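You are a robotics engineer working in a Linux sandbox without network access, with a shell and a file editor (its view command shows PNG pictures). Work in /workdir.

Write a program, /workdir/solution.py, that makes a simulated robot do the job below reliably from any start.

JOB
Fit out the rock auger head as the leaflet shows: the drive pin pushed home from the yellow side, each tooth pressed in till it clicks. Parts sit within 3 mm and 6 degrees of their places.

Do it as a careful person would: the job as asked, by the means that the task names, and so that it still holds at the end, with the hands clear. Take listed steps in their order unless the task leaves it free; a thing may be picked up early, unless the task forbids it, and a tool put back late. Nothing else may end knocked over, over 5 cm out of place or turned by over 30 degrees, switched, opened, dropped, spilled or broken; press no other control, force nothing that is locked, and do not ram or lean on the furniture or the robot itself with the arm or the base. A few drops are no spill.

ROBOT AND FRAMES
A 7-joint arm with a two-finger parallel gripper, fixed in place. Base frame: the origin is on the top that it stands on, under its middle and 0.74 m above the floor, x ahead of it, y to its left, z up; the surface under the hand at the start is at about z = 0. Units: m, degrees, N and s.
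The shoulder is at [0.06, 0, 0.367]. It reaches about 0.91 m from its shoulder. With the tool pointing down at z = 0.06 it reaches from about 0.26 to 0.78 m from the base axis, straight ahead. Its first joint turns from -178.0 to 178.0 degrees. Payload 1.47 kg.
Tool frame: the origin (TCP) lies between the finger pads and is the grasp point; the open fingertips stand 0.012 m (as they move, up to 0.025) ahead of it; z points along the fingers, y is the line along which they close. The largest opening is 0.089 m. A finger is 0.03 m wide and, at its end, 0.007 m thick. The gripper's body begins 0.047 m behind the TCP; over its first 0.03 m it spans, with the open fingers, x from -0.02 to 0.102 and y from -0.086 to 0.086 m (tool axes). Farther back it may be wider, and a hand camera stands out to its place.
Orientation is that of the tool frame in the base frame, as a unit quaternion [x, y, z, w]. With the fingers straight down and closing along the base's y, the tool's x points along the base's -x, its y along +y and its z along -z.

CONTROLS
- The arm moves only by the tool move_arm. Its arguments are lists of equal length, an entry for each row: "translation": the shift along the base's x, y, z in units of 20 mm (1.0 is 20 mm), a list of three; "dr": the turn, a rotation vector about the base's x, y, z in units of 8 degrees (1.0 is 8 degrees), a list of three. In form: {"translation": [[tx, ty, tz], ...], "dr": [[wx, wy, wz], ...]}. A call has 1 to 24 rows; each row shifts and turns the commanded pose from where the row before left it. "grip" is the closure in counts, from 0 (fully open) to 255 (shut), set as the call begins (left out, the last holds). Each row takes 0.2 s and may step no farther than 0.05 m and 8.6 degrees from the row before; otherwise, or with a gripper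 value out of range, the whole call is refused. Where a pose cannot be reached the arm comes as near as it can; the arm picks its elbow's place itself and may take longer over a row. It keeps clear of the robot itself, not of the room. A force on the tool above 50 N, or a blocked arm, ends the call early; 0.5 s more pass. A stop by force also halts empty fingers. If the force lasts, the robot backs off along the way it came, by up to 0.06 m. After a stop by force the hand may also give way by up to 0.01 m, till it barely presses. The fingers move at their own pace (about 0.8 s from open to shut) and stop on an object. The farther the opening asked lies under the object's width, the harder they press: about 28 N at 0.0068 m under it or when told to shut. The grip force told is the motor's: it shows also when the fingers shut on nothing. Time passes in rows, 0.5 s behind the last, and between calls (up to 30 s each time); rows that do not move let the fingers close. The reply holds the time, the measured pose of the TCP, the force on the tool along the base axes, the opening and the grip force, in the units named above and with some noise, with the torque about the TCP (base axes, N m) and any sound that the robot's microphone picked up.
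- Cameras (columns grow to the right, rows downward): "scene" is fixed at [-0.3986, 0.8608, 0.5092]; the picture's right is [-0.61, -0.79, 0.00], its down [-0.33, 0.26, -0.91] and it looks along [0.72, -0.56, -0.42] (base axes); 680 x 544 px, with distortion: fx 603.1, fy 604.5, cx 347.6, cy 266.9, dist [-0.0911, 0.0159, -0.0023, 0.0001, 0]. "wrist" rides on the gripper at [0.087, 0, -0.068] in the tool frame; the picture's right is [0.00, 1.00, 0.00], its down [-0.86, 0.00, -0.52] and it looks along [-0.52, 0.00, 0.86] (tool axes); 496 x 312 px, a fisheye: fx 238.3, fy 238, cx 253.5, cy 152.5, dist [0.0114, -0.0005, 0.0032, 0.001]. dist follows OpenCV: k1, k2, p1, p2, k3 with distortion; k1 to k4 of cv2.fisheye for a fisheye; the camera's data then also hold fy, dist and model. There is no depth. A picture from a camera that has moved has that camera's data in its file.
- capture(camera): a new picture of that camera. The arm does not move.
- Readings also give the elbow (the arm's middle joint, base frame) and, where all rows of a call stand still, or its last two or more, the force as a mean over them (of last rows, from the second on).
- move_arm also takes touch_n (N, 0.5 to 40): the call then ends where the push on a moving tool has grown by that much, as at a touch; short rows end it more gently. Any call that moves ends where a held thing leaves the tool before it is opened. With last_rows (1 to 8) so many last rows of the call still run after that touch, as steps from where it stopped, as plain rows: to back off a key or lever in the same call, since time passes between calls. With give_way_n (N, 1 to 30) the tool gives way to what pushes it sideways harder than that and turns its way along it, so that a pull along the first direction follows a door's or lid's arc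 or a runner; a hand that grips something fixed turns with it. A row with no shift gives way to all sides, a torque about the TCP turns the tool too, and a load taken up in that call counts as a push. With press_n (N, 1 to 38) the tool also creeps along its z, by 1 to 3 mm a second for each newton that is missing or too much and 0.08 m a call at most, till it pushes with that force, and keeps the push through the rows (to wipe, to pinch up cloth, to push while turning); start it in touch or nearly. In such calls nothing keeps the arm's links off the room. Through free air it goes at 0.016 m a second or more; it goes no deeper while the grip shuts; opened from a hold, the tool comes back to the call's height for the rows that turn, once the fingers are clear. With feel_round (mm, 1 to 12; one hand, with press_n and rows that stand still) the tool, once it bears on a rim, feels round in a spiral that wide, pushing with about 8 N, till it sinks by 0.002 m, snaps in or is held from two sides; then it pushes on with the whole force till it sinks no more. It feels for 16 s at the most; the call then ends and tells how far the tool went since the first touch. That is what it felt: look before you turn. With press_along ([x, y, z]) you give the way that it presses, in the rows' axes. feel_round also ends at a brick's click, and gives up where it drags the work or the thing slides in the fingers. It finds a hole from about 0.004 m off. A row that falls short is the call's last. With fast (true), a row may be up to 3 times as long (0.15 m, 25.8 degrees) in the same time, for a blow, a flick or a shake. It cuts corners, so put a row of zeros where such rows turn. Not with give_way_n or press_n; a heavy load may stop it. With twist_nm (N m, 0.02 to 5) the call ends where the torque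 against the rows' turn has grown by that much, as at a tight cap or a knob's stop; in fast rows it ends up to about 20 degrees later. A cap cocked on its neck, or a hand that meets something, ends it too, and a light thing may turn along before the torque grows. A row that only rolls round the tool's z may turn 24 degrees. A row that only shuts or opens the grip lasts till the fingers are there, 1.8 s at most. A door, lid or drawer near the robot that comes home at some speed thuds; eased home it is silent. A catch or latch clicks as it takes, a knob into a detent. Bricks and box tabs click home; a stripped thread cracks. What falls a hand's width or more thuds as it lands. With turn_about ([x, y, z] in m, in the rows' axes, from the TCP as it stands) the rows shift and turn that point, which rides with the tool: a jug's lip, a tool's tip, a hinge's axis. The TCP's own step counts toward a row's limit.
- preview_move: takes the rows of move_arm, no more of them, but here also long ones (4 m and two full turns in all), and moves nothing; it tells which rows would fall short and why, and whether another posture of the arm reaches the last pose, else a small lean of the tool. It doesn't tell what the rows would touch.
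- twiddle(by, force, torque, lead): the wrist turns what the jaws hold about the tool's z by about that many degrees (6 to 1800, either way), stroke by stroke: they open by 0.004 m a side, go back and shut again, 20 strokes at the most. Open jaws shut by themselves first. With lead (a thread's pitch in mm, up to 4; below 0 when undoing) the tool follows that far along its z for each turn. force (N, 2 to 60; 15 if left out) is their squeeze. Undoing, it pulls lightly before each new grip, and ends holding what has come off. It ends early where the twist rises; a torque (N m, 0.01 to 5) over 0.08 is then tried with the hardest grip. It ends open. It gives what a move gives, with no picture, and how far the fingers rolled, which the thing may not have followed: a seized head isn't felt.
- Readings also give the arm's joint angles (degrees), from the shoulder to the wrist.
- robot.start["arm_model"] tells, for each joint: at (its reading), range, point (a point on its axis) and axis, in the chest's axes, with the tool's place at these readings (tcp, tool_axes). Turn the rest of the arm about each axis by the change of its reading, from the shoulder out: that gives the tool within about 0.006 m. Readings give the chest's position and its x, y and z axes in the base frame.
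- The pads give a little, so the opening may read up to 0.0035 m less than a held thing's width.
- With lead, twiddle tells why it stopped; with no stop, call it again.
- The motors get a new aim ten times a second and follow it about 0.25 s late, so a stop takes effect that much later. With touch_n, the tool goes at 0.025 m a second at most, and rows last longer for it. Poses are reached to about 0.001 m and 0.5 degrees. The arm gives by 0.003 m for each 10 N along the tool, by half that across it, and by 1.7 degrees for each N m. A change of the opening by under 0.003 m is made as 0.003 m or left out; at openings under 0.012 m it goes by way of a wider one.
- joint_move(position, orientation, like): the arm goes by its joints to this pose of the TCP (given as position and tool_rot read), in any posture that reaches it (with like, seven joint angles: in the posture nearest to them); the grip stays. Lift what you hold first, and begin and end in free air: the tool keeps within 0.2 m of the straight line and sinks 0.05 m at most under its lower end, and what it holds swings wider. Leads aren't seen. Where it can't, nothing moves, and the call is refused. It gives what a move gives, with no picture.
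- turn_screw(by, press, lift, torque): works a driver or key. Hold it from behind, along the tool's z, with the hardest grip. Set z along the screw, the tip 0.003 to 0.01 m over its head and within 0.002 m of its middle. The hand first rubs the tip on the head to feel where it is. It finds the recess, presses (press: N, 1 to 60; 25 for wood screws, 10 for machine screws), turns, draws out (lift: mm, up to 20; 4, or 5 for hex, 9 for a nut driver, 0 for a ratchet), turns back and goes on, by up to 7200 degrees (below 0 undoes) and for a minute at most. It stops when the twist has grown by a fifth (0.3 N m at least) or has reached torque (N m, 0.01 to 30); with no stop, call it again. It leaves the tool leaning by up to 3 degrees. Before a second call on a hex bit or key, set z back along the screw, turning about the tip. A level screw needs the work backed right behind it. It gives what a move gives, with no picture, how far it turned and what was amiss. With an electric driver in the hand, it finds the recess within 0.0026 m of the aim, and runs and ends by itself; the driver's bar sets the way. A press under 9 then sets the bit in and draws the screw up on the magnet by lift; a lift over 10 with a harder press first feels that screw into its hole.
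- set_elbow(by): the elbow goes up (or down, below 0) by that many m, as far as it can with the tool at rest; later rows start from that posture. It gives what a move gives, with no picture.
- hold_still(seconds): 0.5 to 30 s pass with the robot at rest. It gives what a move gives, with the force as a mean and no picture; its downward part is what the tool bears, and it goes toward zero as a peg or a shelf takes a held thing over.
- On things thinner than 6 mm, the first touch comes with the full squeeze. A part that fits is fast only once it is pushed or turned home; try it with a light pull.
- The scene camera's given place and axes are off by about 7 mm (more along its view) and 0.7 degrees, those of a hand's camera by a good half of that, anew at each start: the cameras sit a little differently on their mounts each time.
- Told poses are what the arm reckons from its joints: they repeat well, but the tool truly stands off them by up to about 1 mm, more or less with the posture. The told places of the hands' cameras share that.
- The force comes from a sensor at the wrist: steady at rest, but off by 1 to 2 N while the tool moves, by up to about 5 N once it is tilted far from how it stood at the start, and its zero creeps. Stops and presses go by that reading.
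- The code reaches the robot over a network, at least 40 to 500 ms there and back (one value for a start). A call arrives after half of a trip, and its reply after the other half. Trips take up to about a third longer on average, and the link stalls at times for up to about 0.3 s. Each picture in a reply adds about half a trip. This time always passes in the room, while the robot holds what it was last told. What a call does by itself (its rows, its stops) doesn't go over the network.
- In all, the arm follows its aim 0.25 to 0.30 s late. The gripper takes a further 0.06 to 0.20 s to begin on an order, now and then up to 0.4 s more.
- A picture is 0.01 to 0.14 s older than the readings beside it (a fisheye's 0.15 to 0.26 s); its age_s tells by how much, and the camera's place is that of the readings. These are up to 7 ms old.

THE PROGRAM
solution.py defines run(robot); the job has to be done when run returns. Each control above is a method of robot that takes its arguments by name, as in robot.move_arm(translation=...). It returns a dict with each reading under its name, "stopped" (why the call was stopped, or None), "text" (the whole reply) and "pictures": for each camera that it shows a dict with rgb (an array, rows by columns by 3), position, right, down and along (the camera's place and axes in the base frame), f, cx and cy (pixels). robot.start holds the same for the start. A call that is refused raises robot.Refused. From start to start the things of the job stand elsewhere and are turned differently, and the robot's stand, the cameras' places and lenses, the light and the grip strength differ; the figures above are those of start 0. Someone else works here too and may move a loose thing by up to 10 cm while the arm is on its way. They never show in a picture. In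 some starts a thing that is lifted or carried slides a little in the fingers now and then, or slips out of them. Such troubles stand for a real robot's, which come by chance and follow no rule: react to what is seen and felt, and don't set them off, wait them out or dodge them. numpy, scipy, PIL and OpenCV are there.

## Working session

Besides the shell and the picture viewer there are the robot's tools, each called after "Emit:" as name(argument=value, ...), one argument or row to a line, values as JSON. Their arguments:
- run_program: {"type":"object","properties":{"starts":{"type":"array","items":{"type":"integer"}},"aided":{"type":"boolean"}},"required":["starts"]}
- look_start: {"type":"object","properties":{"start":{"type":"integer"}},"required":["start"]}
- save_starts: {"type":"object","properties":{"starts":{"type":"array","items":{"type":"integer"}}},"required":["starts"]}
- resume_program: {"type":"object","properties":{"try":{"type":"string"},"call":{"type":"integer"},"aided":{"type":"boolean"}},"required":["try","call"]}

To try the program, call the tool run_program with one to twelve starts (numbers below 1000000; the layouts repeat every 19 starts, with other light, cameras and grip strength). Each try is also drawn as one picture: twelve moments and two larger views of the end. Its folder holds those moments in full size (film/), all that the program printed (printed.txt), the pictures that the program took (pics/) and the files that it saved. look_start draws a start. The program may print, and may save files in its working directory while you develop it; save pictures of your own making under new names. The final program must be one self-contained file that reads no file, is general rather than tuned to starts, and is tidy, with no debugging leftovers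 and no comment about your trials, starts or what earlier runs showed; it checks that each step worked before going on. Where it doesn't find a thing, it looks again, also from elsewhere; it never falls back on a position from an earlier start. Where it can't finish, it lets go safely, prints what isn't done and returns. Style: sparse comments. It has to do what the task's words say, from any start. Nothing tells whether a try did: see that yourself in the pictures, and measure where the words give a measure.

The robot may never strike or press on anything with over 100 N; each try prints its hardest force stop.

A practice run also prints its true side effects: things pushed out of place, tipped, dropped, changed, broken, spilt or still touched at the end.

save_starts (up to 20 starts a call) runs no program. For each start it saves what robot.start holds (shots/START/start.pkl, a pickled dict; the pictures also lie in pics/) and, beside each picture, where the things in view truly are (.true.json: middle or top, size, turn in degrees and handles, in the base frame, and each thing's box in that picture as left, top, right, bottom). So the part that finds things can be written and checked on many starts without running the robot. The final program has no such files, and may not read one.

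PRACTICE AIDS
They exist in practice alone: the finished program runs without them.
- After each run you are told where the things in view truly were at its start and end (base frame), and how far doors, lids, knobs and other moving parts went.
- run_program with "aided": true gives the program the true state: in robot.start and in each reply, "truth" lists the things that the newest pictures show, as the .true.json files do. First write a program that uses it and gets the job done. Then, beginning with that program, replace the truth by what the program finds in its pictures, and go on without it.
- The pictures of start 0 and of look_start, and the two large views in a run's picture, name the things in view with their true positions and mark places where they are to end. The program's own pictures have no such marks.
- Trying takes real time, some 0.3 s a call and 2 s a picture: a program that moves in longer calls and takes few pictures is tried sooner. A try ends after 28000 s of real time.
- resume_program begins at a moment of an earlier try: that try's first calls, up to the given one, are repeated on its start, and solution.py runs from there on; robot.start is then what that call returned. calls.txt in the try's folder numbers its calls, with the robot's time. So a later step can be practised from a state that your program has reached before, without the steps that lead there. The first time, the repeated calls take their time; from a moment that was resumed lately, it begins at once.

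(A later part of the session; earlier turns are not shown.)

```bash
cd /workdir; cat src/p3_arm.py src/p4_vision.py
```

```text
# ---------------------------------------------------------------- the arm

FULL_OPENING = 0.0888
FIXED = [Body('stand', np.eye(4)), Body('column', np.eye(4))]


def crank(opening):
    return np.arccos((35.47 - (FULL_OPENING - opening) / MM / 2) / 55)


def tip_reach(opening):
    """How far the fingertips stand ahead of the TCP."""
    return (55 * np.sin(crank(opening)) - 29.6) * MM


def bar(a, b, half):
    along = unit(np.subtract(b, a))
    return Loft('black', 0, np.linalg.norm(np.subtract(b, a)), half, at=pose(np.array(a) * MM, swing(EZ, along)))


class Hand:
    """The gripper at one opening: its shape, and skin points with the margin that each needs."""
    made = {}

    @classmethod
    def at(cls, opening):
        key = round(opening / MM)
        if key not in cls.made:
            cls.made[key] = cls(key * MM)
        return cls.made[key]

    def __init__(self, opening):
        w, e, a = opening / MM / 2, tip_reach(opening) / MM, crank(opening) - np.radians(31.5)
        knee = (35 + 49 * np.cos(a), -91 + 49 * np.sin(a))
        fingers, links = [], []
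        for s in (-1, 1):
            fingers += [box('black', (-15, 15), (s * w, s * (w + 7)), (e - 38, e)),
                        box('black', (-9, 9), (s * (w + 7), s * (w + 13.5)), (e - 40, e - 10))]
            joints = [(0, s * (w + 10), e - 46), (0, s * (w + 26), e - 61), (0, s * knee[0], knee[1]), (0, s * 35, -91)]
            links += [box('black', (-16, 16), (s * (w + 2), s * (w + 17)), (e - 70, e - 38))]
            links += [bar(p, q, (8, 7)) for p, q in zip(joints, joints[1:])]
        body = [Loft('white', -85, -47, (32, 56), (21, 54)), Loft('white', -150, -85, (39, 48), (34, 56)),
                Loft('white', -245, -150, 48), box('black', (-58, -30), (-21, 21), (-122, -80)),
                box('black', (74, 108), (-17, 17), (-102, -65)), bar((35, 0, -126), (90, 0, -85), (6, 8))]
        self.shape = Shape(fingers + links)
        groups = [(fingers, 4.5, 0), (links, 9, 2), (body, 14, 5)]
        skins = [np.vstack([piece.skin(step * MM) for piece in pieces]) for pieces, step, _ in groups]
        self.points = np.vstack(skins)
        self.margins = np.concatenate([np.full(len(p), group[2] * MM) for p, group in zip(skins, groups)])
        self.corners = np.vstack([piece.corners for piece in fingers + links + body])


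def clearance(Ts, points, bodies, margins=0.0, far=0.02, table=True):
    """For each pose, the least room between the points and the bodies."""
    P = apply(Ts, points)
    flat = P.reshape(-1, 3)
    room = np.minimum(flat[:, 2], far) if table else np.full(len(flat), far)
    low, high = flat.min(0), flat.max(0)
    for body in bodies:
        if np.linalg.norm(np.clip(body.middle, low, high) - body.middle) < body.shape.radius + far:
            room = np.minimum(room, body.distance(flat, far))
    return (room.reshape(P.shape[:2]) - margins).min(1)


def hand_room(Ts, opening, bodies, far=0.02, table=True):
    hand = Hand.at(opening)
    return clearance(Ts, hand.points, bodies, hand.margins, far, table)


class Kinematics:
    def __init__(self, start):
        model, chest = start['arm_model'], np.array(start['chest position'])
        self.at, self.limits = np.array(model['at']), np.array(model['range'])
        self.points, self.axes = np.array(model['point']) + chest, unit(model['axis'])
        self.tool = pose(model['tcp'] + chest, Rotation.from_matrix(np.array(model['tool_axes']).T).as_matrix())
        self.cross = [np.cross(np.eye(3), a) for a in self.axes]

    def chain(self, Q):
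        """Tool poses, joint points and joint axes for rows of joint angles."""
        turn = np.radians(Q - self.at)
        R, t = np.tile(np.eye(3), (len(Q), 1, 1)), np.zeros((len(Q), 3))
        points, axes = np.zeros((2, len(Q), 7, 3))
        for j, K in enumerate(self.cross):
            points[:, j], axes[:, j] = R @ self.points[j] + t, R @ self.axes[j]
            R = R @ (np.eye(3) + np.sin(turn[:, j, None, None]) * K + (1 - np.cos(turn[:, j, None, None])) * (K @ K))
            t = points[:, j] - R @ self.points[j]
        T = np.tile(np.eye(4), (len(Q), 1, 1))
        T[:, :3, :3], T[:, :3, 3] = R, t
        return T @ self.tool, points, axes

    def seed(self, Ts, elbow):
        wrist = Ts[:, :3, 3] - 0.247 * Ts[:, :3, 2] - self.points[1]
        azimuth = np.degrees(np.arctan2(wrist[:, 1], wrist[:, 0]))
        out = np.clip(np.hypot(wrist[:, 0], wrist[:, 1]), 0.25, 0.7)
        Q = np.zeros((len(Ts), 7)) + [0, 0, elbow, 0, 0, 50, 0]
        Q[:, 1], Q[:, 3] = 150 * (out - 0.36), 140 - 200 * (out - 0.3)
        Q[:, 0] = azimuth - 0.85 * elbow
        local = np.swapaxes(self.chain(Q)[0][:, :3, :3], 1, 2) @ Ts[:, :3, :3]
        Q[:, 6] = np.degrees(np.arctan2(local[:, 1, 0] - local[:, 0, 1], local[:, 0, 0] + local[:, 1, 1]))
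        return Q

    def solve(self, Ts, Q, rounds=20):
        """Joint angles for tool poses, with the third joint kept as it is in Q."""
        Q, free = Q.copy(), [0, 1, 3, 4, 5, 6]
        miss, live = np.zeros(len(Q)), np.arange(len(Q))
        for _ in range(rounds):
            T, points, axes = self.chain(Q[live])
            turn = Rotation.from_matrix(Ts[live, :3, :3] @ np.swapaxes(T[:, :3, :3], 1, 2)).as_rotvec()
            error = np.c_[Ts[live, :3, 3] - T[:, :3, 3], 0.25 * turn]
            miss[live] = np.linalg.norm(error, axis=1)
            J = np.concatenate([np.cross(axes, T[:, None, :3, 3] - points), 0.25 * axes], 2)[:, free]
            step = np.degrees(np.linalg.solve(J @ np.swapaxes(J, 1, 2) + 1e-4 * np.eye(6), J @ error[..., None]))[..., 0]
            Q[np.ix_(live, free)] += step / np.maximum(1, np.abs(step).max(1, keepdims=True) / 20)
            Q[:, 3] = np.maximum(Q[:, 3], 26)
            live = live[miss[live] > 1e-4]
            if not len(live):
                break
        return Q, miss < 5e-4

    def strain(self, Q):
        """0 for an easy posture, more near limits, the stretched arm, the straight wrist or the stand; inf beyond."""
        gap = np.minimum(Q - self.limits[:, 0], self.limits[:, 1] - Q)
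        _, points, axes = self.chain(Q)
        spheres = [(points[:, 3], 0.075), (points[:, 4], 0.06), (points[:, 6], 0.05)]
        spheres += [(points[:, 4] - t * axes[:, 4], 0.05) for t in (0.08, 0.16, 0.24, 0.32)]
        room = np.min([FIXED[0].distance(p, 0.2) - r for p, r in spheres]
                      + [FIXED[1].distance(p, 0.2) - r for p, r in spheres[1:4]], 0)
        slack = np.c_[(gap[:, [0, 1, 2, 4, 5, 6]].min(1) - 8) / 25, (gap[:, 3] - 5) / 12, (Q[:, 3] - 31) / 18,
                      (np.abs(Q[:, 5]) - 6) / 22, (room - 0.005) / 0.04]
        return np.where(slack.min(1) > 0, np.sum((1 - np.minimum(slack, 1)) ** 2, 1) + 0.3 * (Q[:, 5] < 0), np.inf)

    def link_room(self, Q, bodies):
        _, points, axes = self.chain(Q)
        spheres = [(points[:, 4], 0.075), (points[:, 6], 0.06)]
        spheres += [(points[:, 4] - t * axes[:, 4], 0.055) for t in (0.08, 0.16, 0.24)]
        return np.min([np.minimum(b.distance(p, 0.12), p[:, 2]) - r for p, r in spheres for b in bodies or FIXED[:1]], 0)

    def reach(self, chains, bodies=()):
        """Postures along chains of poses (n, k, 4, 4) and the strain of each chain."""
        best, cost = np.zeros(chains.shape[:2] + (7,)), np.full(len(chains), np.inf)
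        for elbow in (0, 35, -35):
            i = np.flatnonzero(cost > 0.4)
            if not len(i):
                break
            Q, path, total = self.seed(chains[i, 0], elbow), [], np.full(len(i), 0.2 * (elbow != 0))
            worst = np.zeros(len(i))
            for k in range(chains.shape[1]):
                last, ok, live = Q, np.zeros(len(i), bool), np.isfinite(total + worst)
                Q = Q.copy()
                if live.any():
                    Q[live], ok[live] = self.solve(chains[i[live], k], Q[live], 12 if k else 24)
                if k:
                    total += np.maximum(np.abs(Q - last).max(1) - 35, 0) / 25
                if ok.any():
                    worst[ok] = np.maximum(worst[ok], self.strain(Q[ok]))
                    ok[ok] = self.link_room(Q[ok], bodies) > 0
                total[~ok] = np.inf
                path.append(Q)
            better = total + worst < cost[i]
            best[i[better]], cost[i[better]] = np.stack(path, 1)[better], (total + worst)[better]
        return best, cost


class Arm:
    """Moves of the tool. T is its measured pose, aim the pose that it was last sent to, wake its place a moment ago."""

    def __init__(self, robot):
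        self.robot, self.kin = robot, Kinematics(robot.start)
        self.clicks = 0
        self.note(robot.start)
        self.aim, self.arrivals, self.wake = self.T, 1, self.T[:3, 3]

    def note(self, reply):
        self.reply = reply
        self.T = pose(reply['position'], Rotation.from_quat(reply['tool_rot']).as_matrix())
        self.q, self.opening = np.array(reply['joint angles']), reply['grip_width']
        self.clicks += any(word in str(reply.get('heard', '')) for word in ('snap', 'click'))

    def rows(self, poses):
        poses = [self.aim] + list(poses)
        return {'translation': [((b[:3, 3] - a[:3, 3]) / 0.02).tolist() for a, b in zip(poses, poses[1:])],
                'dr': [(spin_of(b[:3, :3] @ a[:3, :3].T) / 8).tolist() for a, b in zip(poses, poses[1:])]}

    def allows(self, poses):
        try:
            return 'fall short' not in self.robot.preview_move(**self.rows(poses))['text']
        except self.robot.Refused:
            return False

    def send(self, poses, **options):
        """One call of rows; tells whether the tool got there. The scatter of arrivals is averaged out of the aim."""
        self.note(self.robot.move_arm(**self.rows(poses + poses[-1:]), **options))
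        shift, turn = apart(self.T, poses[-1])
        self.arrivals = 1 if self.reply['stopped'] or shift > 0.003 or turn > 2 else min(self.arrivals + 1, 4)
        self.aim = between(poses[-1], self.T, 1 / self.arrivals)
        self.wake = poses[max(np.argmin([apart(self.T, T)[0] for T in poses]) - 5, 0)][:3, 3]
        return not self.reply['stopped'] and shift < 0.008 and turn < 4

    def follow(self, poses, step=0.04, **options):
        """Runs through the poses, easing in and out."""
        poses = [self.aim] + list(poses)
        spans = [max(d / step, a / 7.5, 1e-6) for d, a in map(apart, poses, poses[1:])]
        marks = np.r_[0, np.cumsum(spans)]
        pace = np.r_[0.5, np.ones(int(marks[-1])), 0.6, 0.25]
        dense = []
        for s in np.cumsum(pace) / pace.sum() * marks[-1]:
            k = min(np.searchsorted(marks, s, 'right') - 1, len(spans) - 1)
            dense.append(between(poses[k], poses[k + 1], (s - marks[k]) / spans[k]))
        while dense:
            chunk, dense = dense[:23], dense[23:]
            if not self.send(chunk, **options):
                return False
            if dense and max(np.divide(apart(self.aim, dense[0]), (0.049, 8.4))) > 1:
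                dense.insert(0, between(self.aim, dense[0], 0.5))
        return True

    def go(self, poses, step=0.02, **options):
        if not self.follow(poses, step, **options):
            raise Trouble('a move was cut short')

    def touch(self, poses, force=4, step=0.003):
        """Runs through the poses till something is met; tells whether it was."""
        return not self.follow(poses, step, touch_n=force)

    def press(self, direction, force, seconds, **options):
        self.note(self.robot.move_arm(**self.rows([self.aim] * round(seconds / 0.2)), press_n=force,
                                      press_along=direction.tolist(), **options))
        self.aim, self.arrivals = self.T, 1

    def ease(self, direction):
        """Takes the push off after a press."""
        self.press(direction, 1.5, 1.4, give_way_n=2)

    def grip(self, opening):
        counts = int(np.clip(round(255 * (1 - opening / FULL_OPENING)), 0, 255))
        self.note(self.robot.move_arm(**self.rows([self.aim] * 2), grip=counts))
        self.settle()

    def settle(self):
        """Waits till the fingers are at rest."""
        for _ in range(4):
            before = self.opening
            self.note(self.robot.move_arm(**self.rows([self.aim])))
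            if abs(self.opening - before) < 0.0012:
                break

    def route(self, goal, bodies, load):
        """A path in joint space on which hand, load and arm stay clear."""
        def raised(q, height, aside=np.zeros(3)):
            T = shifted(self.kin.chain(q[None])[0], aside)
            flat = T[0, :2, 3] - self.kin.points[1, :2]
            T[0, :2, 3] += unit(flat) * (np.clip(np.linalg.norm(flat), 0.32, 0.6) - np.linalg.norm(flat))
            T[0, 2, 3] = max(T[0, 2, 3], height)
            return self.kin.solve(T, q[None])[0][0]

        def room(Q):
            Ts = self.kin.chain(Q)[0]
            free = np.minimum(hand_room(Ts, self.opening, bodies + FIXED, 0.04), self.kin.link_room(Q, bodies) + 0.02)
            return free if load is None else np.minimum(free, clearance(Ts, load, bodies + FIXED, far=0.04))

        def ways():
            yield []
            for height in (0.16, 0.24, 0.32, 0.4):
                yield [raised((self.q + goal) / 2, height)]
                yield [raised(self.q, height), raised(goal, height)]
            for aside in (spin(EZ * a) @ [0.05, 0, 0.02] for a in range(0, 360, 60)):
                yield [raised(self.q, 0, aside), raised(self.q, 0.3, aside), raised(goal, 0.3)]
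                yield [raised(self.q, 0.3), raised(goal, 0.3, aside), raised(goal, 0, aside)]

        ends, best = room(np.array([self.q, goal])), (-1, None)
        for way in ways():
            stops = [self.q] + way + [goal]
            Q = np.vstack([np.linspace(a, b, int(max(np.abs(b - a) / [2, 2, 2, 2.5, 5, 4, 8])) + 2)[1:]
                           for a, b in zip(stops, stops[1:])])
            P = self.kin.chain(Q)[0][:, :3, 3]
            want = np.min([np.full(len(P), 0.025)] + [end - 0.001 + 0.2 * np.linalg.norm(P - p, axis=1)
                                                      for end, p in zip(ends, (self.T[:3, 3], P[-1]))], 0)
            free = room(Q)
            lack = (free - want).min() if free.min() > min(ends.min() - 0.001, 0.004) else -1
            if lack >= 0:
                return Q
            if lack > best[0]:
                best = (lack, Q)
        if best[1] is None:
            raise Trouble('no clear way')
        return best[1]

    def set_posture(self, q, T):
        try:
            self.note(self.robot.joint_move(position=T[:3, 3].tolist(), like=q.tolist(),
                                            orientation=Rotation.from_matrix(T[:3, :3]).as_quat().tolist()))
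        except self.robot.Refused:
            return
        self.aim, self.arrivals = (T, 3) if apart(self.T, T)[0] < 0.003 else (self.T, 1)

    def travel(self, q, T, bodies, load=None):
        """Goes round everything to the pose T, in the posture q."""
< truncated lines 298-356 >
...else [k[1], k[0], 1], t * t)
        t = t if self.fisheye else np.arctan(t)
        return np.concatenate([m * (np.sin(t) / d)[..., None], np.cos(t)[..., None]], -1) @ self.T[:3, :3].T

    def on_level(self, uv, z):
        ray = self.rays(uv)
        return self.T[:3, 3] + ray * ((z - self.T[2, 3]) / np.minimum(ray[..., 2], -0.05))[..., None]

    def inside(self, uv, rim=4):
        ok = np.all((uv > rim) & (uv < self.size - 1 - rim), -1)
        return ok & (np.linalg.norm(uv - self.centre, axis=-1) < 255 - rim) if self.fisheye else ok

    def sample(self, image, uv, how=cv2.INTER_LINEAR):
        uv = uv.astype(np.float32)
        return cv2.remap(image, uv[..., 0], uv[..., 1], how, borderMode=cv2.BORDER_REPLICATE)

    def likeness(self, colour):
        """How much each pixel looks like the colour, 0 to 1."""
        if colour not in self.maps:
            r, g, b = np.moveaxis(self.rgb + 4, 2, 0)
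            light, cold, redness = (r + g + b) / 3, 2 * b / (r + g), r / g

            def up(v, lo, hi):
                return np.clip((v - lo) / (hi - lo), 0, 1)

            self.maps[colour] = {
                'blue': lambda: up(b / r, 1.3, 1.9) * up(g / r, 1.15, 1.45) * up(g, 45, 70),
                'red': lambda: up(redness, 1.6, 2.3) * up(b / g, 0.62, 0.8),
                'orange': lambda: up(redness, 1.4, 1.75) * up(b / g, 0.8, 0.62),
                'brass': lambda: up(cold, 0.56, 0.44) * up(redness, 1.55, 1.38),
                'yellow': lambda: up(cold, 0.55, 0.4) * up(redness, 1.6, 1.4) * up(light, 70, 110),
                'steel': lambda: up(cold, 0.72, 0.88) * up(b / r, 1.6, 1.3) * up(light, 45, 70),
                'grey': lambda: up(cold, 0.75, 0.9) * up(b / r, 1.7, 1.4) * up(light, 190, 160),
                'white': lambda: up(cold, 0.72, 0.84) * up(b, 125, 165),
                'dark': lambda: up(cold, 0.68, 0.82) * up(light, 125, 95) * up(b / r, 1.7, 1.4),
            }[colour]().astype(np.float32)
        return self.maps[colour]

    def blockers(self, bodies):
        return list(bodies) + ([] if self.tool is None else [Body('hand', self.tool, Hand.at(self.opening).shape)])

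    def free_run(self, rays, bodies):
        """How far each ray gets before one of the bodies or the fingers stop it."""
        run = np.full(len(rays), np.inf)
        for body in self.blockers(bodies):
            run = np.minimum(run, body.hits(self.T[:3, 3], rays).min(0))
        return run

    def unhidden(self, bodies):
        """Marks, at half size, the pixels that show none of the bodies, the robot's stand or the fingers."""
        key = tuple(b.T.tobytes() for b in bodies)
        if key not in self.maps:
            uv = np.stack(np.meshgrid(*(np.arange(0, n, 2) for n in self.size)), -1)
            free = np.isinf(self.free_run(self.rays(uv.reshape(-1, 2)), bodies + FIXED)).reshape(uv.shape[:2])
            self.maps[key] = cv2.erode(free.astype(np.float32), np.ones((3, 3)))
        return self.maps[key]

    def sees(self, P, bodies, slack=0.003):
        to = P - self.T[:3, 3]
        return self.inside(self.project(P)) & (self.free_run(unit(to), bodies) > np.linalg.norm(to, axis=1) - slack)


def circle(centre, axis, radius, n=28):
    t = np.arange(n) * 2 * np.pi / n
    out = np.c_[np.cos(t), np.sin(t), np.zeros(n)] @ (np.eye(3) if abs(axis[2]) > 0.999 else swing(EZ, axis)).T
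    return centre + radius * out, np.cross(axis, out), out


def segment(a, b, out, gap=0.003):
    n = int(np.clip(np.linalg.norm(b - a) / gap, 2, 24))
    share = (np.arange(n)[:, None] + 1) / (n + 1)
    return a + share * (b - a), np.tile(unit(b - a), (n, 1)), np.tile(out, (n, 1))


def contour(piece, eye):
    """Curves on a loft that may bound it as seen from the eye: points, tangents and outward directions."""
    if piece.round:
        curves = [circle(z * EZ, EZ, r, int(12 + 1000 * r)) for z, r in zip(piece.z, piece.size)]
        eye = apply(inv(piece.at), eye)
        slope = np.diff(piece.size)[0] / np.diff(piece.z)[0]
        lean = (piece.size[0] + slope * (eye[2] - piece.z[0])) / np.hypot(*eye[:2])
        for side in (-1, 1) if abs(lean) < 0.95 else ():
            t = np.arctan2(eye[1], eye[0]) + side * np.arccos(lean)
            out = np.array([np.cos(t), np.sin(t), 0])
            curves.append(segment(*(r * out + z * EZ for z, r in zip(piece.z, piece.size)), out, 0.002))
        R = piece.at[:3, :3].T
        return [(apply(piece.at, P), along @ R, out @ R) for P, along, out in curves]
    low, high = piece.rings
    pairs = [(ring[i - 1], ring[i]) for ring in (low, high) for i in range(4)] + list(zip(low, high))
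    return [segment(a, b, unit((a + b) / 2 - piece.middle)) for a, b in pairs]


class Edges:
    """Model edge points of one body in one picture, in the body's frame."""

    def __init__(self, shot, T, curves):
        self.shot = shot
        self.P, along, out = (np.vstack([c[0][i] for c in curves]) for i in range(3))
        self.contrast = np.vstack([np.tile(CONTRAST.get(colour, (0, 0, 0)), (len(c[0]), 1)) for c, colour in curves])
        self.uv = shot.project(apply(T, self.P))
        tangent = unit(shot.project(apply(T, self.P + 1e-4 * along)) - self.uv)
        self.normal = np.c_[-tangent[:, 1], tangent[:, 0]]
        self.normal *= np.sign(np.sum(self.normal * (shot.project(apply(T, self.P + 1e-4 * out)) - self.uv), 1))[:, None]

    def keep(self, which):
        self.P, self.contrast, self.uv, self.normal = (a[which] for a in (self.P, self.contrast, self.uv, self.normal))

    def measure(self, width):
        """Finds each edge along its normal."""
        s = np.arange(-width - 1, width + 1.01, 0.25)
        line = self.uv[:, None] + self.normal[:, None] * s[:, None]
        side = np.c_[-self.normal[:, 1], self.normal[:, 0]][:, None]
        profile = sum(self.shot.sample(self.shot.rgb, line + k * side, cv2.INTER_CUBIC) for k in (-0.8, 0, 0.8)) / 3
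        fall, s = (profile[:, :-6] - profile[:, 6:]) / 1.5, s[3:-3]
        fall = np.where(self.contrast.any(1)[:, None], np.einsum('nsc,nc->ns', fall, self.contrast),
                        np.linalg.norm(fall, axis=2))
        a, b, c = fall[:, :-2], fall[:, 1:-1], fall[:, 2:]
        merit = np.where((b >= a) & (b >= c), b, 0) * np.exp(-0.5 * (s[1:-1] / width) ** 2)
        n, i = np.arange(len(b)), merit.argmax(1)
        a, b, c = a[n, i], b[n, i], c[n, i]
        offset = s[1:-1][i] + 0.25 * np.clip(0.5 * (a - c) / np.minimum(a - 2 * b + c, -1e-6), -1, 1)
        self.found = self.uv + self.normal * offset[:, None]
        self.weight = np.where(merit[n, i] > 0, np.clip((b - 2.5) / 7, 0, 1), 0)

    def misses(self, T, camera=None):
        return np.sum((self.shot.project(apply(T, self.P), camera) - self.found) * self.normal, 1)


def part_edges(body, shot, others):
    """The outline of a body and the rims of its holes, as far as the picture shows them."""
    eye, lofts = apply(inv(body.T), shot.T[:3, 3]), body.shape.lofts
    curves = [(c, piece.colour) for piece in lofts if piece.colour in CONTRAST for c in contour(piece, eye)]
    holes = [(circle(c, a, r), 'hole') for c, a, r in body.shape.holes if unit(eye - c) @ a > 0.45]
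    if body.kind == 'tooth' and angle(eye - 0.066 * EZ, EZ) < 25:
        holes.append((circle(0.066 * EZ, EZ, 0.0056, 20), 'tip'))
    edges = Edges(shot, body.T, curves + holes)
    names = np.concatenate([np.full(len(c[0]), colour, object) for c, colour in curves + holes])
    palette = np.array([piece.colour for piece in lofts] + [''], object)
    distance = np.linalg.norm(apply(body.T, edges.P) - shot.T[:3, 3], axis=1)
    ok, shown = shot.inside(edges.uv), []
    for offset in (-1, 0.8, 2.5):
        rays = shot.rays(edges.uv + offset * edges.normal)
        shown.append(palette[np.vstack([body.hits(shot.T[:3, 3], rays), np.full(len(rays), 9.0)]).argmin(0)])
    for offset in (-2, 2):
        ok &= shot.free_run(shot.rays(edges.uv + offset * edges.normal), others) > distance - 0.002
    ok &= body.hits(shot.T[:3, 3], shot.rays(edges.uv)).min(0) > distance - 0.003
    ok &= np.isin(names, ['hole', 'tip']) | ((shown[0] == names) & (shown[1] != names) & (shown[2] != names))
    minor = np.isin(names, ['dark', 'steel']) & (shown[2] != '')
    if body.kind == 'collar':
        edges.contrast[names == 'hole'] = np.negative(CONTRAST['steel'])
        edges.contrast *= body.middle[2] < 0.02
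        ok &= (names != 'hole') | ((edges.P - [0, 0, 0.01]) @ eye > -0.3 * 0.018 * np.hypot(*eye[:2]))
    edges.keep(ok & ~minor)
    return edges


def head_edges(body, shot, others):
    eye, curves = apply(inv(body.T), shot.T[:3, 3]), []
    for T in POCKETS:
        facing = unit(eye - T[:3, 3]) @ T[:3, 2]
        if facing > 0.35:
            curves += [(circle(T[:3, 3], T[:3, 2], 0.01212), 'hole'), (circle(T[:3, 3], T[:3, 2], 0.01883), None)]
        if facing < 0.85:
            curves += [(c, None) for c in contour(Loft('grey', -23, -2, 18.83, at=T), eye)[2:]]
    curves += [(segment(WEDGE[0], WEDGE[1], -EY), 'yellow'), (segment(WEDGE[2], WEDGE[3], EY), 'yellow'),
               (circle(0.092 * EZ, EZ, 0.0279), None)]
    if eye[0] < 0.1:
        curves.append((segment(WEDGE[1], WEDGE[2], EX), 'yellow'))
    edges = Edges(shot, body.T, curves)
    distance = np.linalg.norm(apply(body.T, edges.P) - shot.T[:3, 3], axis=1)
    ok = shot.inside(edges.uv) & (body.hits(shot.T[:3, 3], shot.rays(edges.uv + 0.5 * edges.normal)).min(0) > distance - 0.009)
    for offset in (-3, 3):
        ok &= shot.free_run(shot.rays(edges.uv + offset * edges.normal), others) > distance - 0.012
    edges.keep(ok)
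    return edges


def nudged(T, pivot, axes, x):
    """T shifted by x[:3] mm and turned by x[3:] degrees about the pivot, both in the given axes."""
    R = spin(axes @ x[3:6])
    return pose(pivot - R @ pivot + axes @ x[:3] * MM, R) @ T


def fit(bodies, spreads, shots, others, widths, axes=np.eye(3), mount=(0,) * 6):
    """Moves the bodies onto the edges in the shots; a spread is a prior in mm and degrees.

    Each body is told the share and count of its edge points that agree. With mount, a prior
    for the error of the camera's place, that error is fitted too and returned.
    """
    spread = np.array(list(spreads) + [mount], float)
    x, free = np.zeros(spread.shape), spread.ravel() > 0
    starts, cameras = [(b.T, b.middle) for b in bodies], [shot.T for shot in shots]

    def misses(k, edges, camera, x):
        return edges.misses(nudged(*starts[k], axes, x[k]), camera @ pose(x[-1, :3] * MM, spin(x[-1, 3:])))

    for body in bodies:
        body.share, body.count = 0.0, 0
    for width in widths:
        sets = [(k, (head_edges if b.kind == 'head' else part_edges)(b, shot, others + bodies[:k] + bodies[k + 1:]), camera)
                for k, b in enumerate(bodies) for shot, camera in zip(shots, cameras)]
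        sets = [s for s in sets if len(s[1].P) > 3]
        if not sets:
            break
        r, J = [], []
        for k, edges, camera in sets:
            edges.measure(width)
            r.append(misses(k, edges, camera, x))
            J.append(np.zeros((len(edges.P), x.size)))
            for i in np.r_[6 * k:6 * k + 6, x.size - 6:x.size]:
                if free[i]:
                    J[-1][:, i] = (misses(k, edges, camera, x + 1e-2 * np.eye(x.size)[i].reshape(x.shape)) - r[-1]) / 1e-2
        r, J, weight = np.concatenate(r), np.vstack(J)[:, free], np.concatenate([s[1].weight for s in sets])
        step, prior = np.zeros(free.sum()), 1 / spread.ravel()[free] ** 2
        for scale in np.geomspace(width, max(0.2 * width, 0.5), 8):
            w = weight / (1 + ((r + J @ step) / scale) ** 2) ** 1.5
            step = -np.linalg.solve(J.T @ (J * w[:, None]) + np.diag(prior), J.T @ (w * r) + prior * x.ravel()[free])
        x.ravel()[free] += step
        good, owner = (np.abs(r + J @ step) < 1) & (weight > 0.2), np.concatenate([np.full(len(s[1].P), s[0]) for s in sets])
        for k, body in enumerate(bodies):
            body.T, body.count = nudged(*starts[k], axes, x[k]), int(good[owner == k].sum())
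            body.share = body.count / max((owner == k).sum(), 1)
        for shot, camera in zip(shots, cameras):
            shot.T = camera @ pose(x[-1, :3] * MM, spin(x[-1, 3:]))
    return pose(x[-1, :3] * MM, spin(x[-1, 3:]))


def level_map(shots, others, colours, z, low, cells, cell, bias=0.5):
    """Likeness maps of the level z as seen from above, less the bias; unseen cells are zero."""
    X = np.stack(np.meshgrid(*(low[i] + cell * np.arange(cells) for i in (0, 1)), z, indexing='ij'), -1)[:, :, 0]
    maps, cover = np.zeros((len(colours), cells, cells)), np.full((cells, cells), 0.01)
    for shot in shots:
        uv = shot.project(X)
        steep = (shot.T[2, 3] - z) / np.linalg.norm(X - shot.T[:3, 3], axis=2)
        weight = shot.sample(shot.unhidden(others), uv / 2) * shot.inside(uv) * steep ** 2
        maps += [(shot.sample(shot.likeness(c), uv) - bias) * weight for c in colours]
        cover += weight
    return (maps / cover).astype(np.float32)


def match_level(shots, others, regions, z, centre, reach, headings, cell=0.004):
    """The place and heading at which flat regions (colour, polygons, weight) suit the pictures best."""
    half = int(max(np.linalg.norm(p, axis=1).max() for _, polygons, _ in regions for p in polygons) / cell) + 1
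    cells = 2 * (int(reach / cell) + half) + 1
    low = np.array(centre[:2]) - cell * (cells // 2)
    maps = level_map(shots, others, [r[0] for r in regions], z, low, cells, cell)
    best = (-np.inf, None)
    for heading in headings:
        R, score = spin(EZ * heading), 0
        for (_, polygons, weight), seen in zip(regions, maps):
            stamp = np.zeros((2 * half + 1,) * 2, np.float32)
            for polygon in polygons:
                corners = (np.asarray(polygon) @ R[:2, :2].T / cell + half)[:, ::-1]
                cv2.fillPoly(stamp, [np.round(corners * 16).astype(np.int32)], 1, shift=4)
            score = score + cv2.matchTemplate(seen, stamp * (2 * weight / stamp.sum()), cv2.TM_CCORR)
        i = np.unravel_index(score.argmax(), score.shape)
        if score[i] > best[0]:
            best = (score[i], pose([*(low + cell * (np.array(i) + half)), 0], R))
    return best[0] / sum(abs(r[2]) for r in regions), best[1]


def sector(a, b, inner, outer):
    t = np.radians(np.linspace(a, b, 8))
    arc = np.c_[np.cos(t), np.sin(t)]
    return np.vstack([arc * inner, arc[::-1] * outer])


def find_head(shot):
    """Looks for the yellow wedge in the grey flight."""
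    beside = [sector(16, 50, 0.04, 0.1), sector(-45, -16, 0.04, 0.1)]
    regions = [('yellow', [sector(-8, 8, 0.045, 0.102)], 2), ('grey', beside, 1), ('grey', [sector(50, 315, 0.01, 0.09)], 1)]
    score, T = match_level([shot], [], regions, 0.067, (0.3, 0), 0.72, range(0, 360, 10), 0.005)
    heading = np.degrees(np.arctan2(T[1, 0], T[0, 0]))
    return match_level([shot], [], regions, 0.067, T[:3, 3], 0.02, heading + np.arange(-9, 10, 1.5), 0.002)
```

```bash
cd /workdir; sed -n 290,305p src/p3_arm.py; sed -n 1,48p src/p4_vision.py; cat src/p5_finding.py
```

```text
            self.note(self.robot.joint_move(position=T[:3, 3].tolist(), like=q.tolist(),
                                            orientation=Rotation.from_matrix(T[:3, :3]).as_quat().tolist()))
        except self.robot.Refused:
            return
        self.aim, self.arrivals = (T, 3) if apart(self.T, T)[0] < 0.003 else (self.T, 1)

    def travel(self, q, T, bodies, load=None):
        """Goes round everything to the pose T, in the posture q."""
        poses = list(self.kin.chain(self.route(q, bodies, load))[0][:-1]) + [T]
        if not self.allows(poses[::-(len(poses) // 20 + 1)][::-1]):
            raise Trouble('the arm cannot go that way')
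        self.go(poses, 0.04)
        if np.abs(self.q - q).max() > 25:
            self.set_posture(q, T)


# ---------------------------------------------------------------- pictures

WOOD = np.array([175.0, 145.0, 100.0])
# For each colour, the mix of red, green and blue that falls at its edge and is blind to shade on wood.
CONTRAST = {'blue': (-0.45, 0, 0.78), 'red': (0.65, -0.78, 0), 'orange': (0.65, -0.78, 0), 'brass': (0.25, 0.3, -0.87),
            'yellow': (0.3, 0.3, -0.7), 'steel': (-0.35, -0.18, 0.87), 'white': (-0.2, 0.1, 0.87),
            'dark': (-0.75, -0.45, 0.1), 'hole': (-0.58, -0.58, -0.58), 'tip': (0.8, 0, -0.6)}


class Shot:
    """A picture with its camera, and for the hand's camera the tool's pose and opening."""

    def __init__(self, picture, opening=None):
        R = Rotation.from_matrix(np.array([picture['right'], picture['down'], picture['along']]).T).as_matrix()
        self.T = pose(picture['position'], R)
        self.focal = np.array([picture['f'], picture.get('fy', picture['f'])])
        self.centre = np.array([picture['cx'], picture['cy']])
        self.k, self.fisheye = np.array(picture.get('dist', [0] * 5), float), picture.get('model') == 'fisheye'
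        self.tool, self.opening = None, opening
        self.raw = cv2.GaussianBlur(np.asarray(picture['rgb'], np.float32), (0, 0), 0.6)
        self.size = np.array(self.raw.shape[1::-1])
        self.balance(np.ones(3))

    def balance(self, gain):
        self.rgb, self.maps = self.raw * gain.astype(np.float32), {}

    def wood(self):
        """The colour of the commonest warm pixels."""
        r, g, b = self.raw[::3, ::3].reshape(-1, 3).T
        warm = (r > 60) & (r < 250) & (b > 0.35 * r) & (b < 0.8 * r) & (g > 0.66 * r) & (g < r)
        return np.c_[r, g, b][warm]

    def project(self, P, T=None):
        T, k = self.T if T is None else T, self.k
        Q = (P - T[:3, 3]) @ T[:3, :3]
        if self.fisheye:
            r = np.hypot(Q[..., 0], Q[..., 1]) + 1e-12
            t = np.minimum(np.arctan2(r, Q[..., 2]), 1.6)
            return Q[..., :2] * (t * np.polyval([*k[3::-1], 1], t * t) / r)[..., None] * self.focal + self.centre
        x, y = (np.clip(Q[..., i] / np.maximum(Q[..., 2], 1e-3), -1.2, 1.2) for i in (0, 1))
        r2 = x * x + y * y
        g = 1 + r2 * (k[0] + r2 * (k[1] + r2 * k[4]))
        return np.stack([x * g + 2 * k[2] * x * y + k[3] * (r2 + 2 * x * x),
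                         y * g + k[2] * (r2 + 2 * y * y) + 2 * k[3] * x * y], -1) * self.focal + self.centre

    def rays(self, uv):
        m, k = (np.asarray(uv, float) - self.centre) / self.focal, self.k
        d = np.hypot(m[..., 0], m[..., 1]) + 1e-12
# ---------------------------------------------------------------- finding the things

# For each part: its main colour, that colour's height when at rest, and the radii of its patch as seen from above.
PATCHES = {'collar': ('steel', 8, 17, 28), 'pilot': ('orange', 35, 0, 22), 'pin': ('red', 10, 0, 10),
           'sleeve': ('brass', 28, 0, 17), 'tooth': ('blue', 15, 0, 17)}
# How a part can rest on a level top (tilt and roll), the usual way first.
RESTS = {'collar': [(0, 0)], 'pilot': [(0, 0), (90, 0), (90, 90)], 'pin': [(86, 0), (180, 0)],
         'sleeve': [(0, 0), (180, 0), (79, 0)], 'tooth': [(93, 0), (0, 0)]}
ON_TOP, ASKEW = (3, 3, 0, 0, 0, 6), (4, 4, 5, 8, 8, 8)


def rectangle(x0, x1, y0, y1):
    return np.array([[x0, y0], [x1, y0], [x1, y1], [x0, y1]]) * MM


def heading_of(T):
    return np.degrees(np.arctan2(T[1, 0], T[0, 0]))


def find_leaflet(shots, head):
    around = [rectangle(4, 30, -230, 230), rectangle(-30, 4, 216, 250), rectangle(-30, 4, -250, -216)]
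    regions = [('white', [rectangle(-25, -2, -205, 205)], 2), ('white', [rectangle(-25, -2, y, y + 30) for y in (-208, 178)], 1),
               ('white', around[:1], -2), ('white', around[1:], -1)]
    score, T = match_level(shots, [head], regions, 0.005, apply(head.T, -0.18 * EX), 0.14, heading_of(head.T) + np.arange(-30, 31, 2))
    leaflet = Body('leaflet', T)
    fit([leaflet], [(8, 8, 0, 0, 0, 2)], shots, [head] + FIXED, (6, 4, 2))
    return score, leaflet


def find_block(shots, others):
    holes = [rectangle(x - 5, x + 5, y - 5, y + 5) for x in (-31, 31) for y in (-31, 31)]
    regions = [('white', [rectangle(-48, 48, -18, 18), rectangle(-18, 18, -48, 48)], 2), ('white', holes, -1),
               ('steel', [rectangle(-45, 45, y, y + 10) for y in (-64, 54)], 0.5),
               ('steel', [rectangle(x, x + 12, -45, 45) for x in (-68, 56)], -1)]
    score, T = match_level(shots, others, regions, 0.024, others[0].T[:3, 3], 0.45, range(0, 180, 5))
    block = Body('block', T)
    fit([block], [(5, 5, 0, 0, 0, 3)], shots, others + FIXED, (4, 2))
    return score, block


def resting(kind, tilt, roll):
    """A part at rest on the level z = 0, with its middle over the origin."""
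    T, shape = turned(EY, tilt) @ turned(EZ, roll), SHAPES[kind]
    return shifted(T, -np.r_[apply(T, shape.middle)[:2], apply(T, shape.corners)[:, 2].min()])


def spots(kind, shots, others, centre, reach, floor=0.0, cell=0.003):
    """Places where a patch of the part's colour and size shows, the best first."""
    colour, z, inner, outer = PATCHES[kind]
    cells = 2 * int(reach / cell) + 1
    low = np.array(centre[:2]) - cell * (cells // 2)
    seen = level_map(shots, others, [colour], floor + z * MM, low, cells, cell, 0)[0]
    r = np.hypot(*np.mgrid[-14:15, -14:15]) * cell / MM
    patch, rim = (r >= inner) & (r <= outer), (r < inner - 3) | ((r > outer + 4) & (r < outer + 12))
    score = cv2.filter2D(seen, -1, patch / patch.sum() - rim / rim.sum())
    peaks = np.argwhere((score >= cv2.dilate(score, np.ones((7, 7)))) & (score > 0.17))
    return [np.r_[low + cell * i, floor] for i in sorted(peaks, key=lambda i: -score[tuple(i)])[:COUNTS[kind] + 4]]


class Window:
    """The piece of a picture round one place, for comparing with drawings of a part."""

    def __init__(self, shot, kind, place, others, play):
        self.shot, self.key = shot, PATCHES[kind][0]
        distance = np.linalg.norm(place - shot.T[:3, 3])
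        scale = 1.15 * shot.focal[0] / distance
        self.play, self.rim = int(play * scale) + 1, int(0.006 * scale) + 1
        self.half = int(SHAPES[kind].radius * scale) + self.rim + 1
        self.uv = shot.project(place).round()
        span = np.arange(-self.half - self.play, self.half + self.play + 1)
        uv = self.uv + np.stack(np.meshgrid(span, span), -1)
        self.clear = shot.inside(uv)
        if self.clear.any():
            self.clear[self.clear] = shot.free_run(shot.rays(uv[self.clear]), others) > distance - 0.005
        self.clear = cv2.erode(self.clear.astype(np.float32), np.ones((3, 3)))
        self.main, self.second = (shot.sample(shot.likeness(c), uv) * self.clear for c in (self.key, SHAPES[kind].lofts[0].colour))

    def compare(self, body, shifts):
        """For each shift of the body, as shares of its drawing: main colour met, spilt and seen; second colour met and seen."""
        shot, n = self.shot, 2 * self.half + 1
        origin, eye = shot.project(body.middle), apply(inv(body.T), shot.T[:3, 3])
        layers = [(p.colour, p.corners) for p in sorted(body.shape.lofts, key=lambda p: -abs(p.z.mean() - eye[2]))]
        layers += [('hole', circle(c, a, r)[0]) for c, a, r in body.shape.holes if (eye - c) @ a > 0]
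        label = np.zeros((n, n), np.uint8)
        for colour, points in layers:
            uv = shot.project(apply(body.T, points)) - origin + self.half
            hull = cv2.convexHull(((uv - 0.5 * unit(uv - uv.mean(0))) * 16).astype(np.int32))
            cv2.fillConvexPoly(label, hull, {'hole': 2, 'dark': 3, 'steel': 3, self.key: 1}.get(colour, 4), shift=4)
        main, second = (label == 1).astype(np.uint8), label == 3
        rim = (cv2.dilate(main, np.ones((2 * self.rim + 1,) * 2)) > main) & ((label != 2) | (body.kind == 'collar'))
        pairs = [(self.main, main), (self.main, rim), (self.clear, main), (self.second, second), (self.clear, second)]
        uv = shot.project(body.middle + shifts)[None] - self.uv + self.play
        return [shot.sample(cv2.matchTemplate(seen, drawn / np.float32(main.sum() + 1), cv2.TM_CCORR), uv)[0] for seen, drawn in pairs]


def agreement(body, windows, shifts=np.zeros((1, 3))):
    """How well the body suits the pictures (0 to 1), and in how many pictures' worth it is seen."""
    met, spilt, seen, second_met, second_seen = np.sum([w.compare(body, shifts) for w in windows] + [np.zeros((5, len(shifts)))], 0)
    return 2 * met / (met + spilt + seen + 0.1) * (0.7 + 0.3 * (second_met + 0.01) / (second_seen + 0.01)), seen


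def windows_on(kind, place, shots, others, play):
    windows = [Window(shot, kind, place, others, play) for shot in shots if shot.inside(shot.project(place), -15)]
    return [w for w in windows if w.clear.any()]


def convincing(part, windows):
    part.score, seen = (v[0] for v in agreement(part, windows))
    part.merit = part.score * part.share
    return seen > 0.4 and part.score > 0.45 and part.merit > 0.34


def face_holes(pilot, shots, others):
    """Turns the pilot point by a quarter if the pictures show its cross hole in the other pair of faces."""
    vote = 0
    for shot, quarter in itertools.product(shots, range(4)):
        T = pilot.T @ turned(EZ, 90 * quarter) @ pose([0.019, 0, 0.022])
        hole, face = (apply(T, circle(np.zeros(3), EX, r, 12)[0]) for r in (0.0025, 0.011))
        to = shot.T[:3, 3] - T[:3, 3]
        pixels = 0.011 * shot.focal[0] * (to @ T[:3, 0]) / (to @ to)
        seen = shot.sees(face, others)
        if pixels > 3 and seen.sum() > 5 and shot.sees(hole, others).all():
            inner, outer = (shot.sample(shot.rgb, shot.project(P[None]))[0] for P in (hole, face[seen]))
            outer = np.median(outer, 0)
            contrast = np.linalg.norm(inner - outer, axis=1).mean() / np.linalg.norm(outer)
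            vote += (-1) ** quarter * np.clip(contrast / 0.2 - 1, -1, 1) * pixels
    if vote < 0:
        pilot.T = pilot.T @ turned(EZ, 90)


def best_fit(part, starts, spread, shots, others, axes):
    """Fits the part from several poses (each with a handicap) and keeps the best."""
    trials = []
    for T, handicap in starts:
        trial = Body(part.kind, T)
        fit([trial], [spread], shots, others, (5, 3, 2, 1.5), axes)
        trials.append((trial.count / (trial.count / max(trial.share, 0.01) + 10) - handicap, len(trials), trial))
    best = max(trials)[2]
    part.T, part.share, part.count = best.T, best.share, best.count


def fit_held(part, shot, others):
    """Fits a part in the fingers, where it can slide a little; the flat collar can also tip far."""
    T, tool = part.T, shot.tool[:3, :3]
    axes = tool @ swing(EZ, (part.middle - shot.T[:3, 3]) @ tool * [1, 0, 1])
    pads = apply(shot.tool, (tip_reach(shot.opening) - 0.005) * EZ)
    tilts = range(-36, 37, 6) if part.kind == 'collar' else [0]
    starts = [(nudged(T, pads, axes, np.r_[0, 0, 0, 0, tilt, 0]), 0.1 * (tilt != 0)) for tilt in tilts]
    best_fit(part, starts, (1, 0.4, 0.4, 0.2, 3 if part.kind == 'collar' else 1.2, 0.2), [shot], others, axes)
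    if part.share < 0.2:
        part.T = T
    if part.kind == 'pilot':
        face_holes(part, [shot], others)


def recognise(kind, spot, shots, others, spread=ON_TOP):
    """The resting pose near the spot that suits the pictures best."""
    windows = windows_on(kind, spot + PATCHES[kind][1] * MM * EZ, shots, others, 0.03)
    shifts = np.array(list(itertools.product(*[np.arange(-0.021, 0.022, 0.0015)] * 2, [0])))
    drafts, found = [], []
    for tilt, roll in RESTS[kind]:
        headings = range(0, 360, 12) if tilt % 180 else range(0, 180, 10) if kind in ('pilot', 'pin') else [0]
        Ts = [pose(spot) @ turned(EZ, heading) @ resting(kind, tilt, roll) for heading in headings]
        scores = np.array([agreement(Body(kind, T), windows, shifts)[0] for T in Ts])
        i, j = np.unravel_index(scores.argmax(), scores.shape)
        drafts.append((scores[i, j], shifted(Ts[i], shifts[j])))
    for k, (score, T) in enumerate(drafts):
        if score > max(0.25, max(d[0] for d in drafts) - 0.15):
            part = Body(kind, T)
            part.spread, part.floor = spread, spot[2]
            fit([part], [spread], [w.shot for w in windows], others, (3, 2, 1.5) if spread is ON_TOP else (7, 5, 4, 3, 2, 1.5))
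            if convincing(part, windows):
                found.append((part.merit - 0.06 * (k > 0), k, part))
    part = max(found)[2] if found else None
    if part and kind == 'pilot':
        face_holes(part, shots, others)
    return part
```

```bash
cd /workdir; cat src/p6_scene.py
```

```text
# ---------------------------------------------------------------- knowing the table

class Scene:
    """Takes pictures and keeps track of where everything is."""

    def __init__(self, robot, arm):
        self.robot, self.arm = robot, arm
        self.mount = inv(arm.T) @ Shot(robot.start['pictures']['wrist']).T
        self.fix, self.gain = np.eye(4), None
        self.head = self.block = self.leaflet = None
        self.loose, self.fitted, self.ground = [], [], None

    def fixtures(self):
        return [b for b in (self.head, self.block, self.leaflet) if b is not None] + self.fitted

    def bodies(self, but=None):
        return [b for b in self.fixtures() + self.loose if b is not but]

    def missing(self, kind):
        return COUNTS[kind] - sum(b.kind == kind for b in self.fitted + self.loose)

    def shoot(self):
        shot = Shot(self.robot.capture(camera='wrist')['pictures']['wrist'], self.arm.opening)
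        shot.tool = pose(self.arm.T[:3, 3], shot.T[:3, :3] @ self.mount[:3, :3].T)
        shot.T = shot.tool @ self.mount @ self.fix
        shot.balance(WOOD / np.median(shot.wood(), 0) if self.gain is None else self.gain)
        return shot

    def visit(self, poses, costs, load=None):
        """Travels to the best of the poses that can be had."""
        arm = self.arm
        Q, strain = arm.kin.reach(poses[:, None], self.bodies())
        costs = costs + strain + np.abs(Q[:, 0] - arm.q).max(1) / 250
        tries = 0
        for i in np.argsort(costs)[:min(np.isfinite(costs).sum(), 80)]:
            if hand_room(poses[i:i + 1], arm.opening, self.bodies() + FIXED, 0.03)[0] > 0.015 and tries < 6:
                try:
                    return arm.travel(Q[i, 0], poses[i], self.bodies(), load)
                except Trouble:
                    tries += 1
        raise Trouble('no place to look from')

    def view(self, target, distance, towards=-EZ):
        """A picture of the target, looking as nearly in the given direction as is easy."""
        looks = [-EZ] + [spin(EZ * a) @ spin(EY * b) @ -EZ for b in (15, 30, 45) for a in range(0, 360, 45)]
        cameras = np.array([pose(target - distance * d, swing(-EZ, d) @ spin(EZ * roll) @ DOWN @ spin(-EX * 8))
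                            for d in looks for roll in range(0, 360, 30)])
        poses = cameras @ inv(self.mount)
        lean = np.degrees(np.arccos(-poses[:, 2, 2]))
        self.visit(poses, np.repeat([angle(d, towards) / 25 for d in looks], 12) + (lean / 45) ** 2)
        return self.shoot()

    def views(self, wishes):
        shots = []
        for wish in wishes:
            with contextlib.suppress(Trouble):
                shots.append(self.view(*wish))
        return shots

    def seat_views(self):
        head = self.head.T
        return self.views((head[:3, 3] + 0.13 * EZ, 0.26, -spin(EZ * a) @ head[:3, 0] - EZ) for a in (80, 0, -80))

    def seek_head(self):
        hints = []
        for name in ('wrist', 'scene'):
            shot = Shot(self.robot.start['pictures'][name])
            shot.balance(WOOD / np.median(shot.wood(), 0))
            hints.append(find_head(shot))
        places = [T[:3, 3] for score, T in sorted(hints, key=lambda h: -h[0]) if score > 0.6]
        places += [spin(EZ * a) @ [0.48, 0, 0] for a in (0, 40, -40, 80, -80)]
        for place in places:
            shot = self.view(place, 0.5)
            score, T = find_head(shot)
            if score > 0.75:
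                self.head = Body('head', T)
                self.leaflet = Body('leaflet', T @ pose([-0.16, 0, 0]))
                X = apply(T, np.array([[x, y, 0] for x in np.arange(0.05, 0.25, 0.01) for y in np.arange(-0.25, 0.25, 0.01)]))
                seen = shot.sees(X, [self.head])
                self.gain = WOOD / np.median(shot.sample(shot.raw, shot.project(X[None, seen]))[0], 0)
                shot.balance(self.gain)
                return shot
        raise Trouble('the auger head was not found')

    def ring(self):
        """Four close pictures of the head, with the hand turned a quarter each time."""
        over = self.head.T[:3, 3] + 0.215 * EZ
        outward = np.degrees(np.arctan2(over[1], over[0] - 0.06))
        shots, turns = [], np.array([0, -15, 15])
        for roll in np.array([135, 45, -45, -135]) * (1 if self.arm.q[6] > 0 else -1):
            self.visit(np.array([pose(over, spin(EZ * (outward + 180 - roll + t)) @ DOWN) for t in turns]), np.abs(turns) / 15)
            shots.append(self.shoot())
        return shots

    def survey(self):
        """Finds everything, and with it the camera's true place on the hand."""
        shots = [self.seek_head()]
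        head, centre = self.head, self.head.T[:3, 3].copy()
        shots += [self.view(apply(head.T, np.array([0.04, y, 0])), 0.45) for y in (-0.24, 0.24)]
        self.leaflet = self.insist(lambda: find_leaflet(shots, head), 0.4, shots, [(-0.18, 0.15), (-0.18, -0.15)], 'the leaflet')
        shots += self.ring()
        self.fix = fit([head], [(8, 8, 0, 0, 0, 3)], shots, [], (9, 7, 5, 3, 2, 1.5), mount=(4, 4, 5, 0.4, 0.4, 0.4))
        if head.share < 0.6:
            raise Trouble('the auger head does not look as expected')
        self.block = self.insist(lambda: find_block(shots, self.fixtures()), 0.55, shots, [(0, 0.25), (0.25, 0), (0, -0.25)], 'the block')
        self.update(shots, centre, 0.55)
        bodies = [head, self.block] + self.loose
        self.fix = self.fix @ fit(bodies, [(3, 3, 0, 0, 0, 1)] * 2 + [ON_TOP] * len(self.loose), shots,
                                  [self.leaflet] + FIXED, (3, 2, 1.5), mount=(3, 3, 3, 0.4, 0.4, 0.4))
        hull = cv2.convexHull(np.array([b.middle[:2] for b in bodies], np.float32))
        span = np.arange(-0.9, 0.9, 0.02)
        self.ground = np.array([(x, y, 0) for x in span for y in span if cv2.pointPolygonTest(hull, (x, y), False) > 0])

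    def insist(self, finder, enough, shots, places, name):
        for place in places + [None]:
            score, body = finder()
            if score > enough:
                return body
            if place:
                shots.append(self.view(apply(self.head.T, np.r_[place, 0]), 0.45))
        raise Trouble(name + ' was not found')

    def update(self, shots, centre, reach):
        """Brings the loose parts round the centre up to date; returns those that the pictures confirm."""
        unseen, confirmed = [], []
        for part in list(self.loose):
            others, trial = self.bodies(part) + FIXED, Body(part.kind, part.T)
            windows = windows_on(part.kind, part.middle, shots, others, 0.008)
            score, seen = (v[0] for v in agreement(part, windows))
            if np.linalg.norm(part.middle - centre) > reach or seen < 0.5:
                unseen.append(part)
                continue
            fit([trial], [part.spread if len(windows) > 1 else ON_TOP], [w.shot for w in windows], others, (4, 2.5, 1.5))
            good = convincing(trial, windows) and trial.score > score - 0.05
            if trial.merit < 0.55 and score > 0.3:
                rival = recognise(part.kind, np.r_[part.middle[:2], part.floor], shots, others)
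                if rival and rival.merit > trial.merit + 0.15 and rival.count > 25:
                    trial, good = rival, True
            if good:
                if trial.count > 25:
                    part.T = trial.T
                if part.kind == 'pilot':
                    face_holes(part, shots, others)
                confirmed.append(part)
            elif score < 0.55:
                self.loose.remove(part)
        for kind in COUNTS:
            if self.missing(kind) or any(part.kind == kind for part in unseen):
                confirmed += self.discover(kind, shots, spots(kind, shots, self.fixtures(), centre, reach), unseen)
        return confirmed

    def unexplained(self, kind, places):
        known = [p.middle for p in self.loose + self.fitted if p.kind == kind]
        return [spot for spot in places if all(np.linalg.norm((p - spot)[:2]) > 0.018 for p in known)]

    def discover(self, kind, shots, places, unseen=(), spread=ON_TOP):
        """Adds the parts that show at the places, in the stead of missing ones or of unseen ones nearby."""
        found = [recognise(kind, spot, shots, self.bodies() + FIXED, spread) for spot in self.unexplained(kind, places)]
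        added = []
        for part in sorted(filter(None, found), key=lambda p: -p.merit):
            kin = sorted((p for p in self.loose if p.kind == kind), key=lambda p: np.linalg.norm(p.middle - part.middle))
            if kin and np.linalg.norm(kin[0].middle - part.middle) < 0.02:
                continue
            stale = [p for p in kin if p in unseen and np.linalg.norm(p.middle - part.middle) < 0.13]
            if stale and not self.missing(kind):
                self.loose.remove(stale[0])
            if self.missing(kind):
                self.loose.append(part)
                added.append(part)
        return added

    def examine(self, kind, spot):
        """Looks closely at a patch of the part's colour: the part may lie there askew or half hidden."""
        out = unit((spot - self.head.T[:3, 3]) * [1, 1, 0])
        shots = self.views((spot + 0.015 * EZ, 0.22, -spin(EZ * a) @ out - 1.3 * EZ) for a in (-60, 0, 60))
        places = spots(kind, shots, self.fixtures(), spot, 0.06)[:2]
        return self.discover(kind, shots, places) or self.discover(kind, shots, places, spread=ASKEW)

    def search(self, kind, near=None):
        """Looks for a part that is missing: where it was last, on the head, all over the table, under the flight."""
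        centre, lacking, shots, examined = self.head.T[:3, 3], self.missing(kind), [], []
        sides = [spin(EZ * a) @ self.head.T[:3, 0] for a in (0, 90, -90, 45, -45, 135, -135)]
        rounds = [[] if near is None else [(near * [1, 1, 0], 0.32, -EZ)],
                  [(centre + 0.06 * (side + EZ), 0.3, -side - 2 * EZ) for side in sides[:3]],
                  [(centre + 0.28 * side, 0.45, -EZ) for side in sides[:3] + sides[5:]],
                  [(centre + 0.09 * side, 0.28, -side - EZ) for side in sides]]
        for wishes in filter(None, rounds):
            shots += self.views(wishes)
            self.update(shots, centre, 0.65)
            for floor in (0.066, 0.014) if len(shots) > 2 else ():
                if self.missing(kind) >= lacking:
                    self.discover(kind, shots, spots(kind, shots, self.fitted, centre, 0.12, floor), spread=ASKEW)
            for spot in self.unexplained(kind, spots(kind, shots, self.bodies(), centre, 0.65))[:2]:
                if self.missing(kind) >= lacking and all(np.linalg.norm(spot - other) > 0.04 for other in examined):
                    examined.append(spot)
                    self.examine(kind, spot)
            if self.missing(kind) < lacking:
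                return True
        return False

    def standing_out(self, seat, shots):
        """How far a part stands out of its seat, or None if it does not show there."""
        part = Body(seat.kind, seat.T)
        starts = [(shifted(seat.T, gap * seat.axis), 2 * gap) for gap in np.arange(0, DEPTHS[seat.kind], 0.004)]
        best_fit(part, starts, (0.7, 0.7, 3, 0.7, 0.7, 1), shots, self.bodies(seat), seat.T[:3, :3])
        if part.count > 12 and convincing(part, windows_on(part.kind, part.middle, shots, self.bodies(seat), 0.004)):
            return (part.middle - seat.middle) @ seat.axis
```

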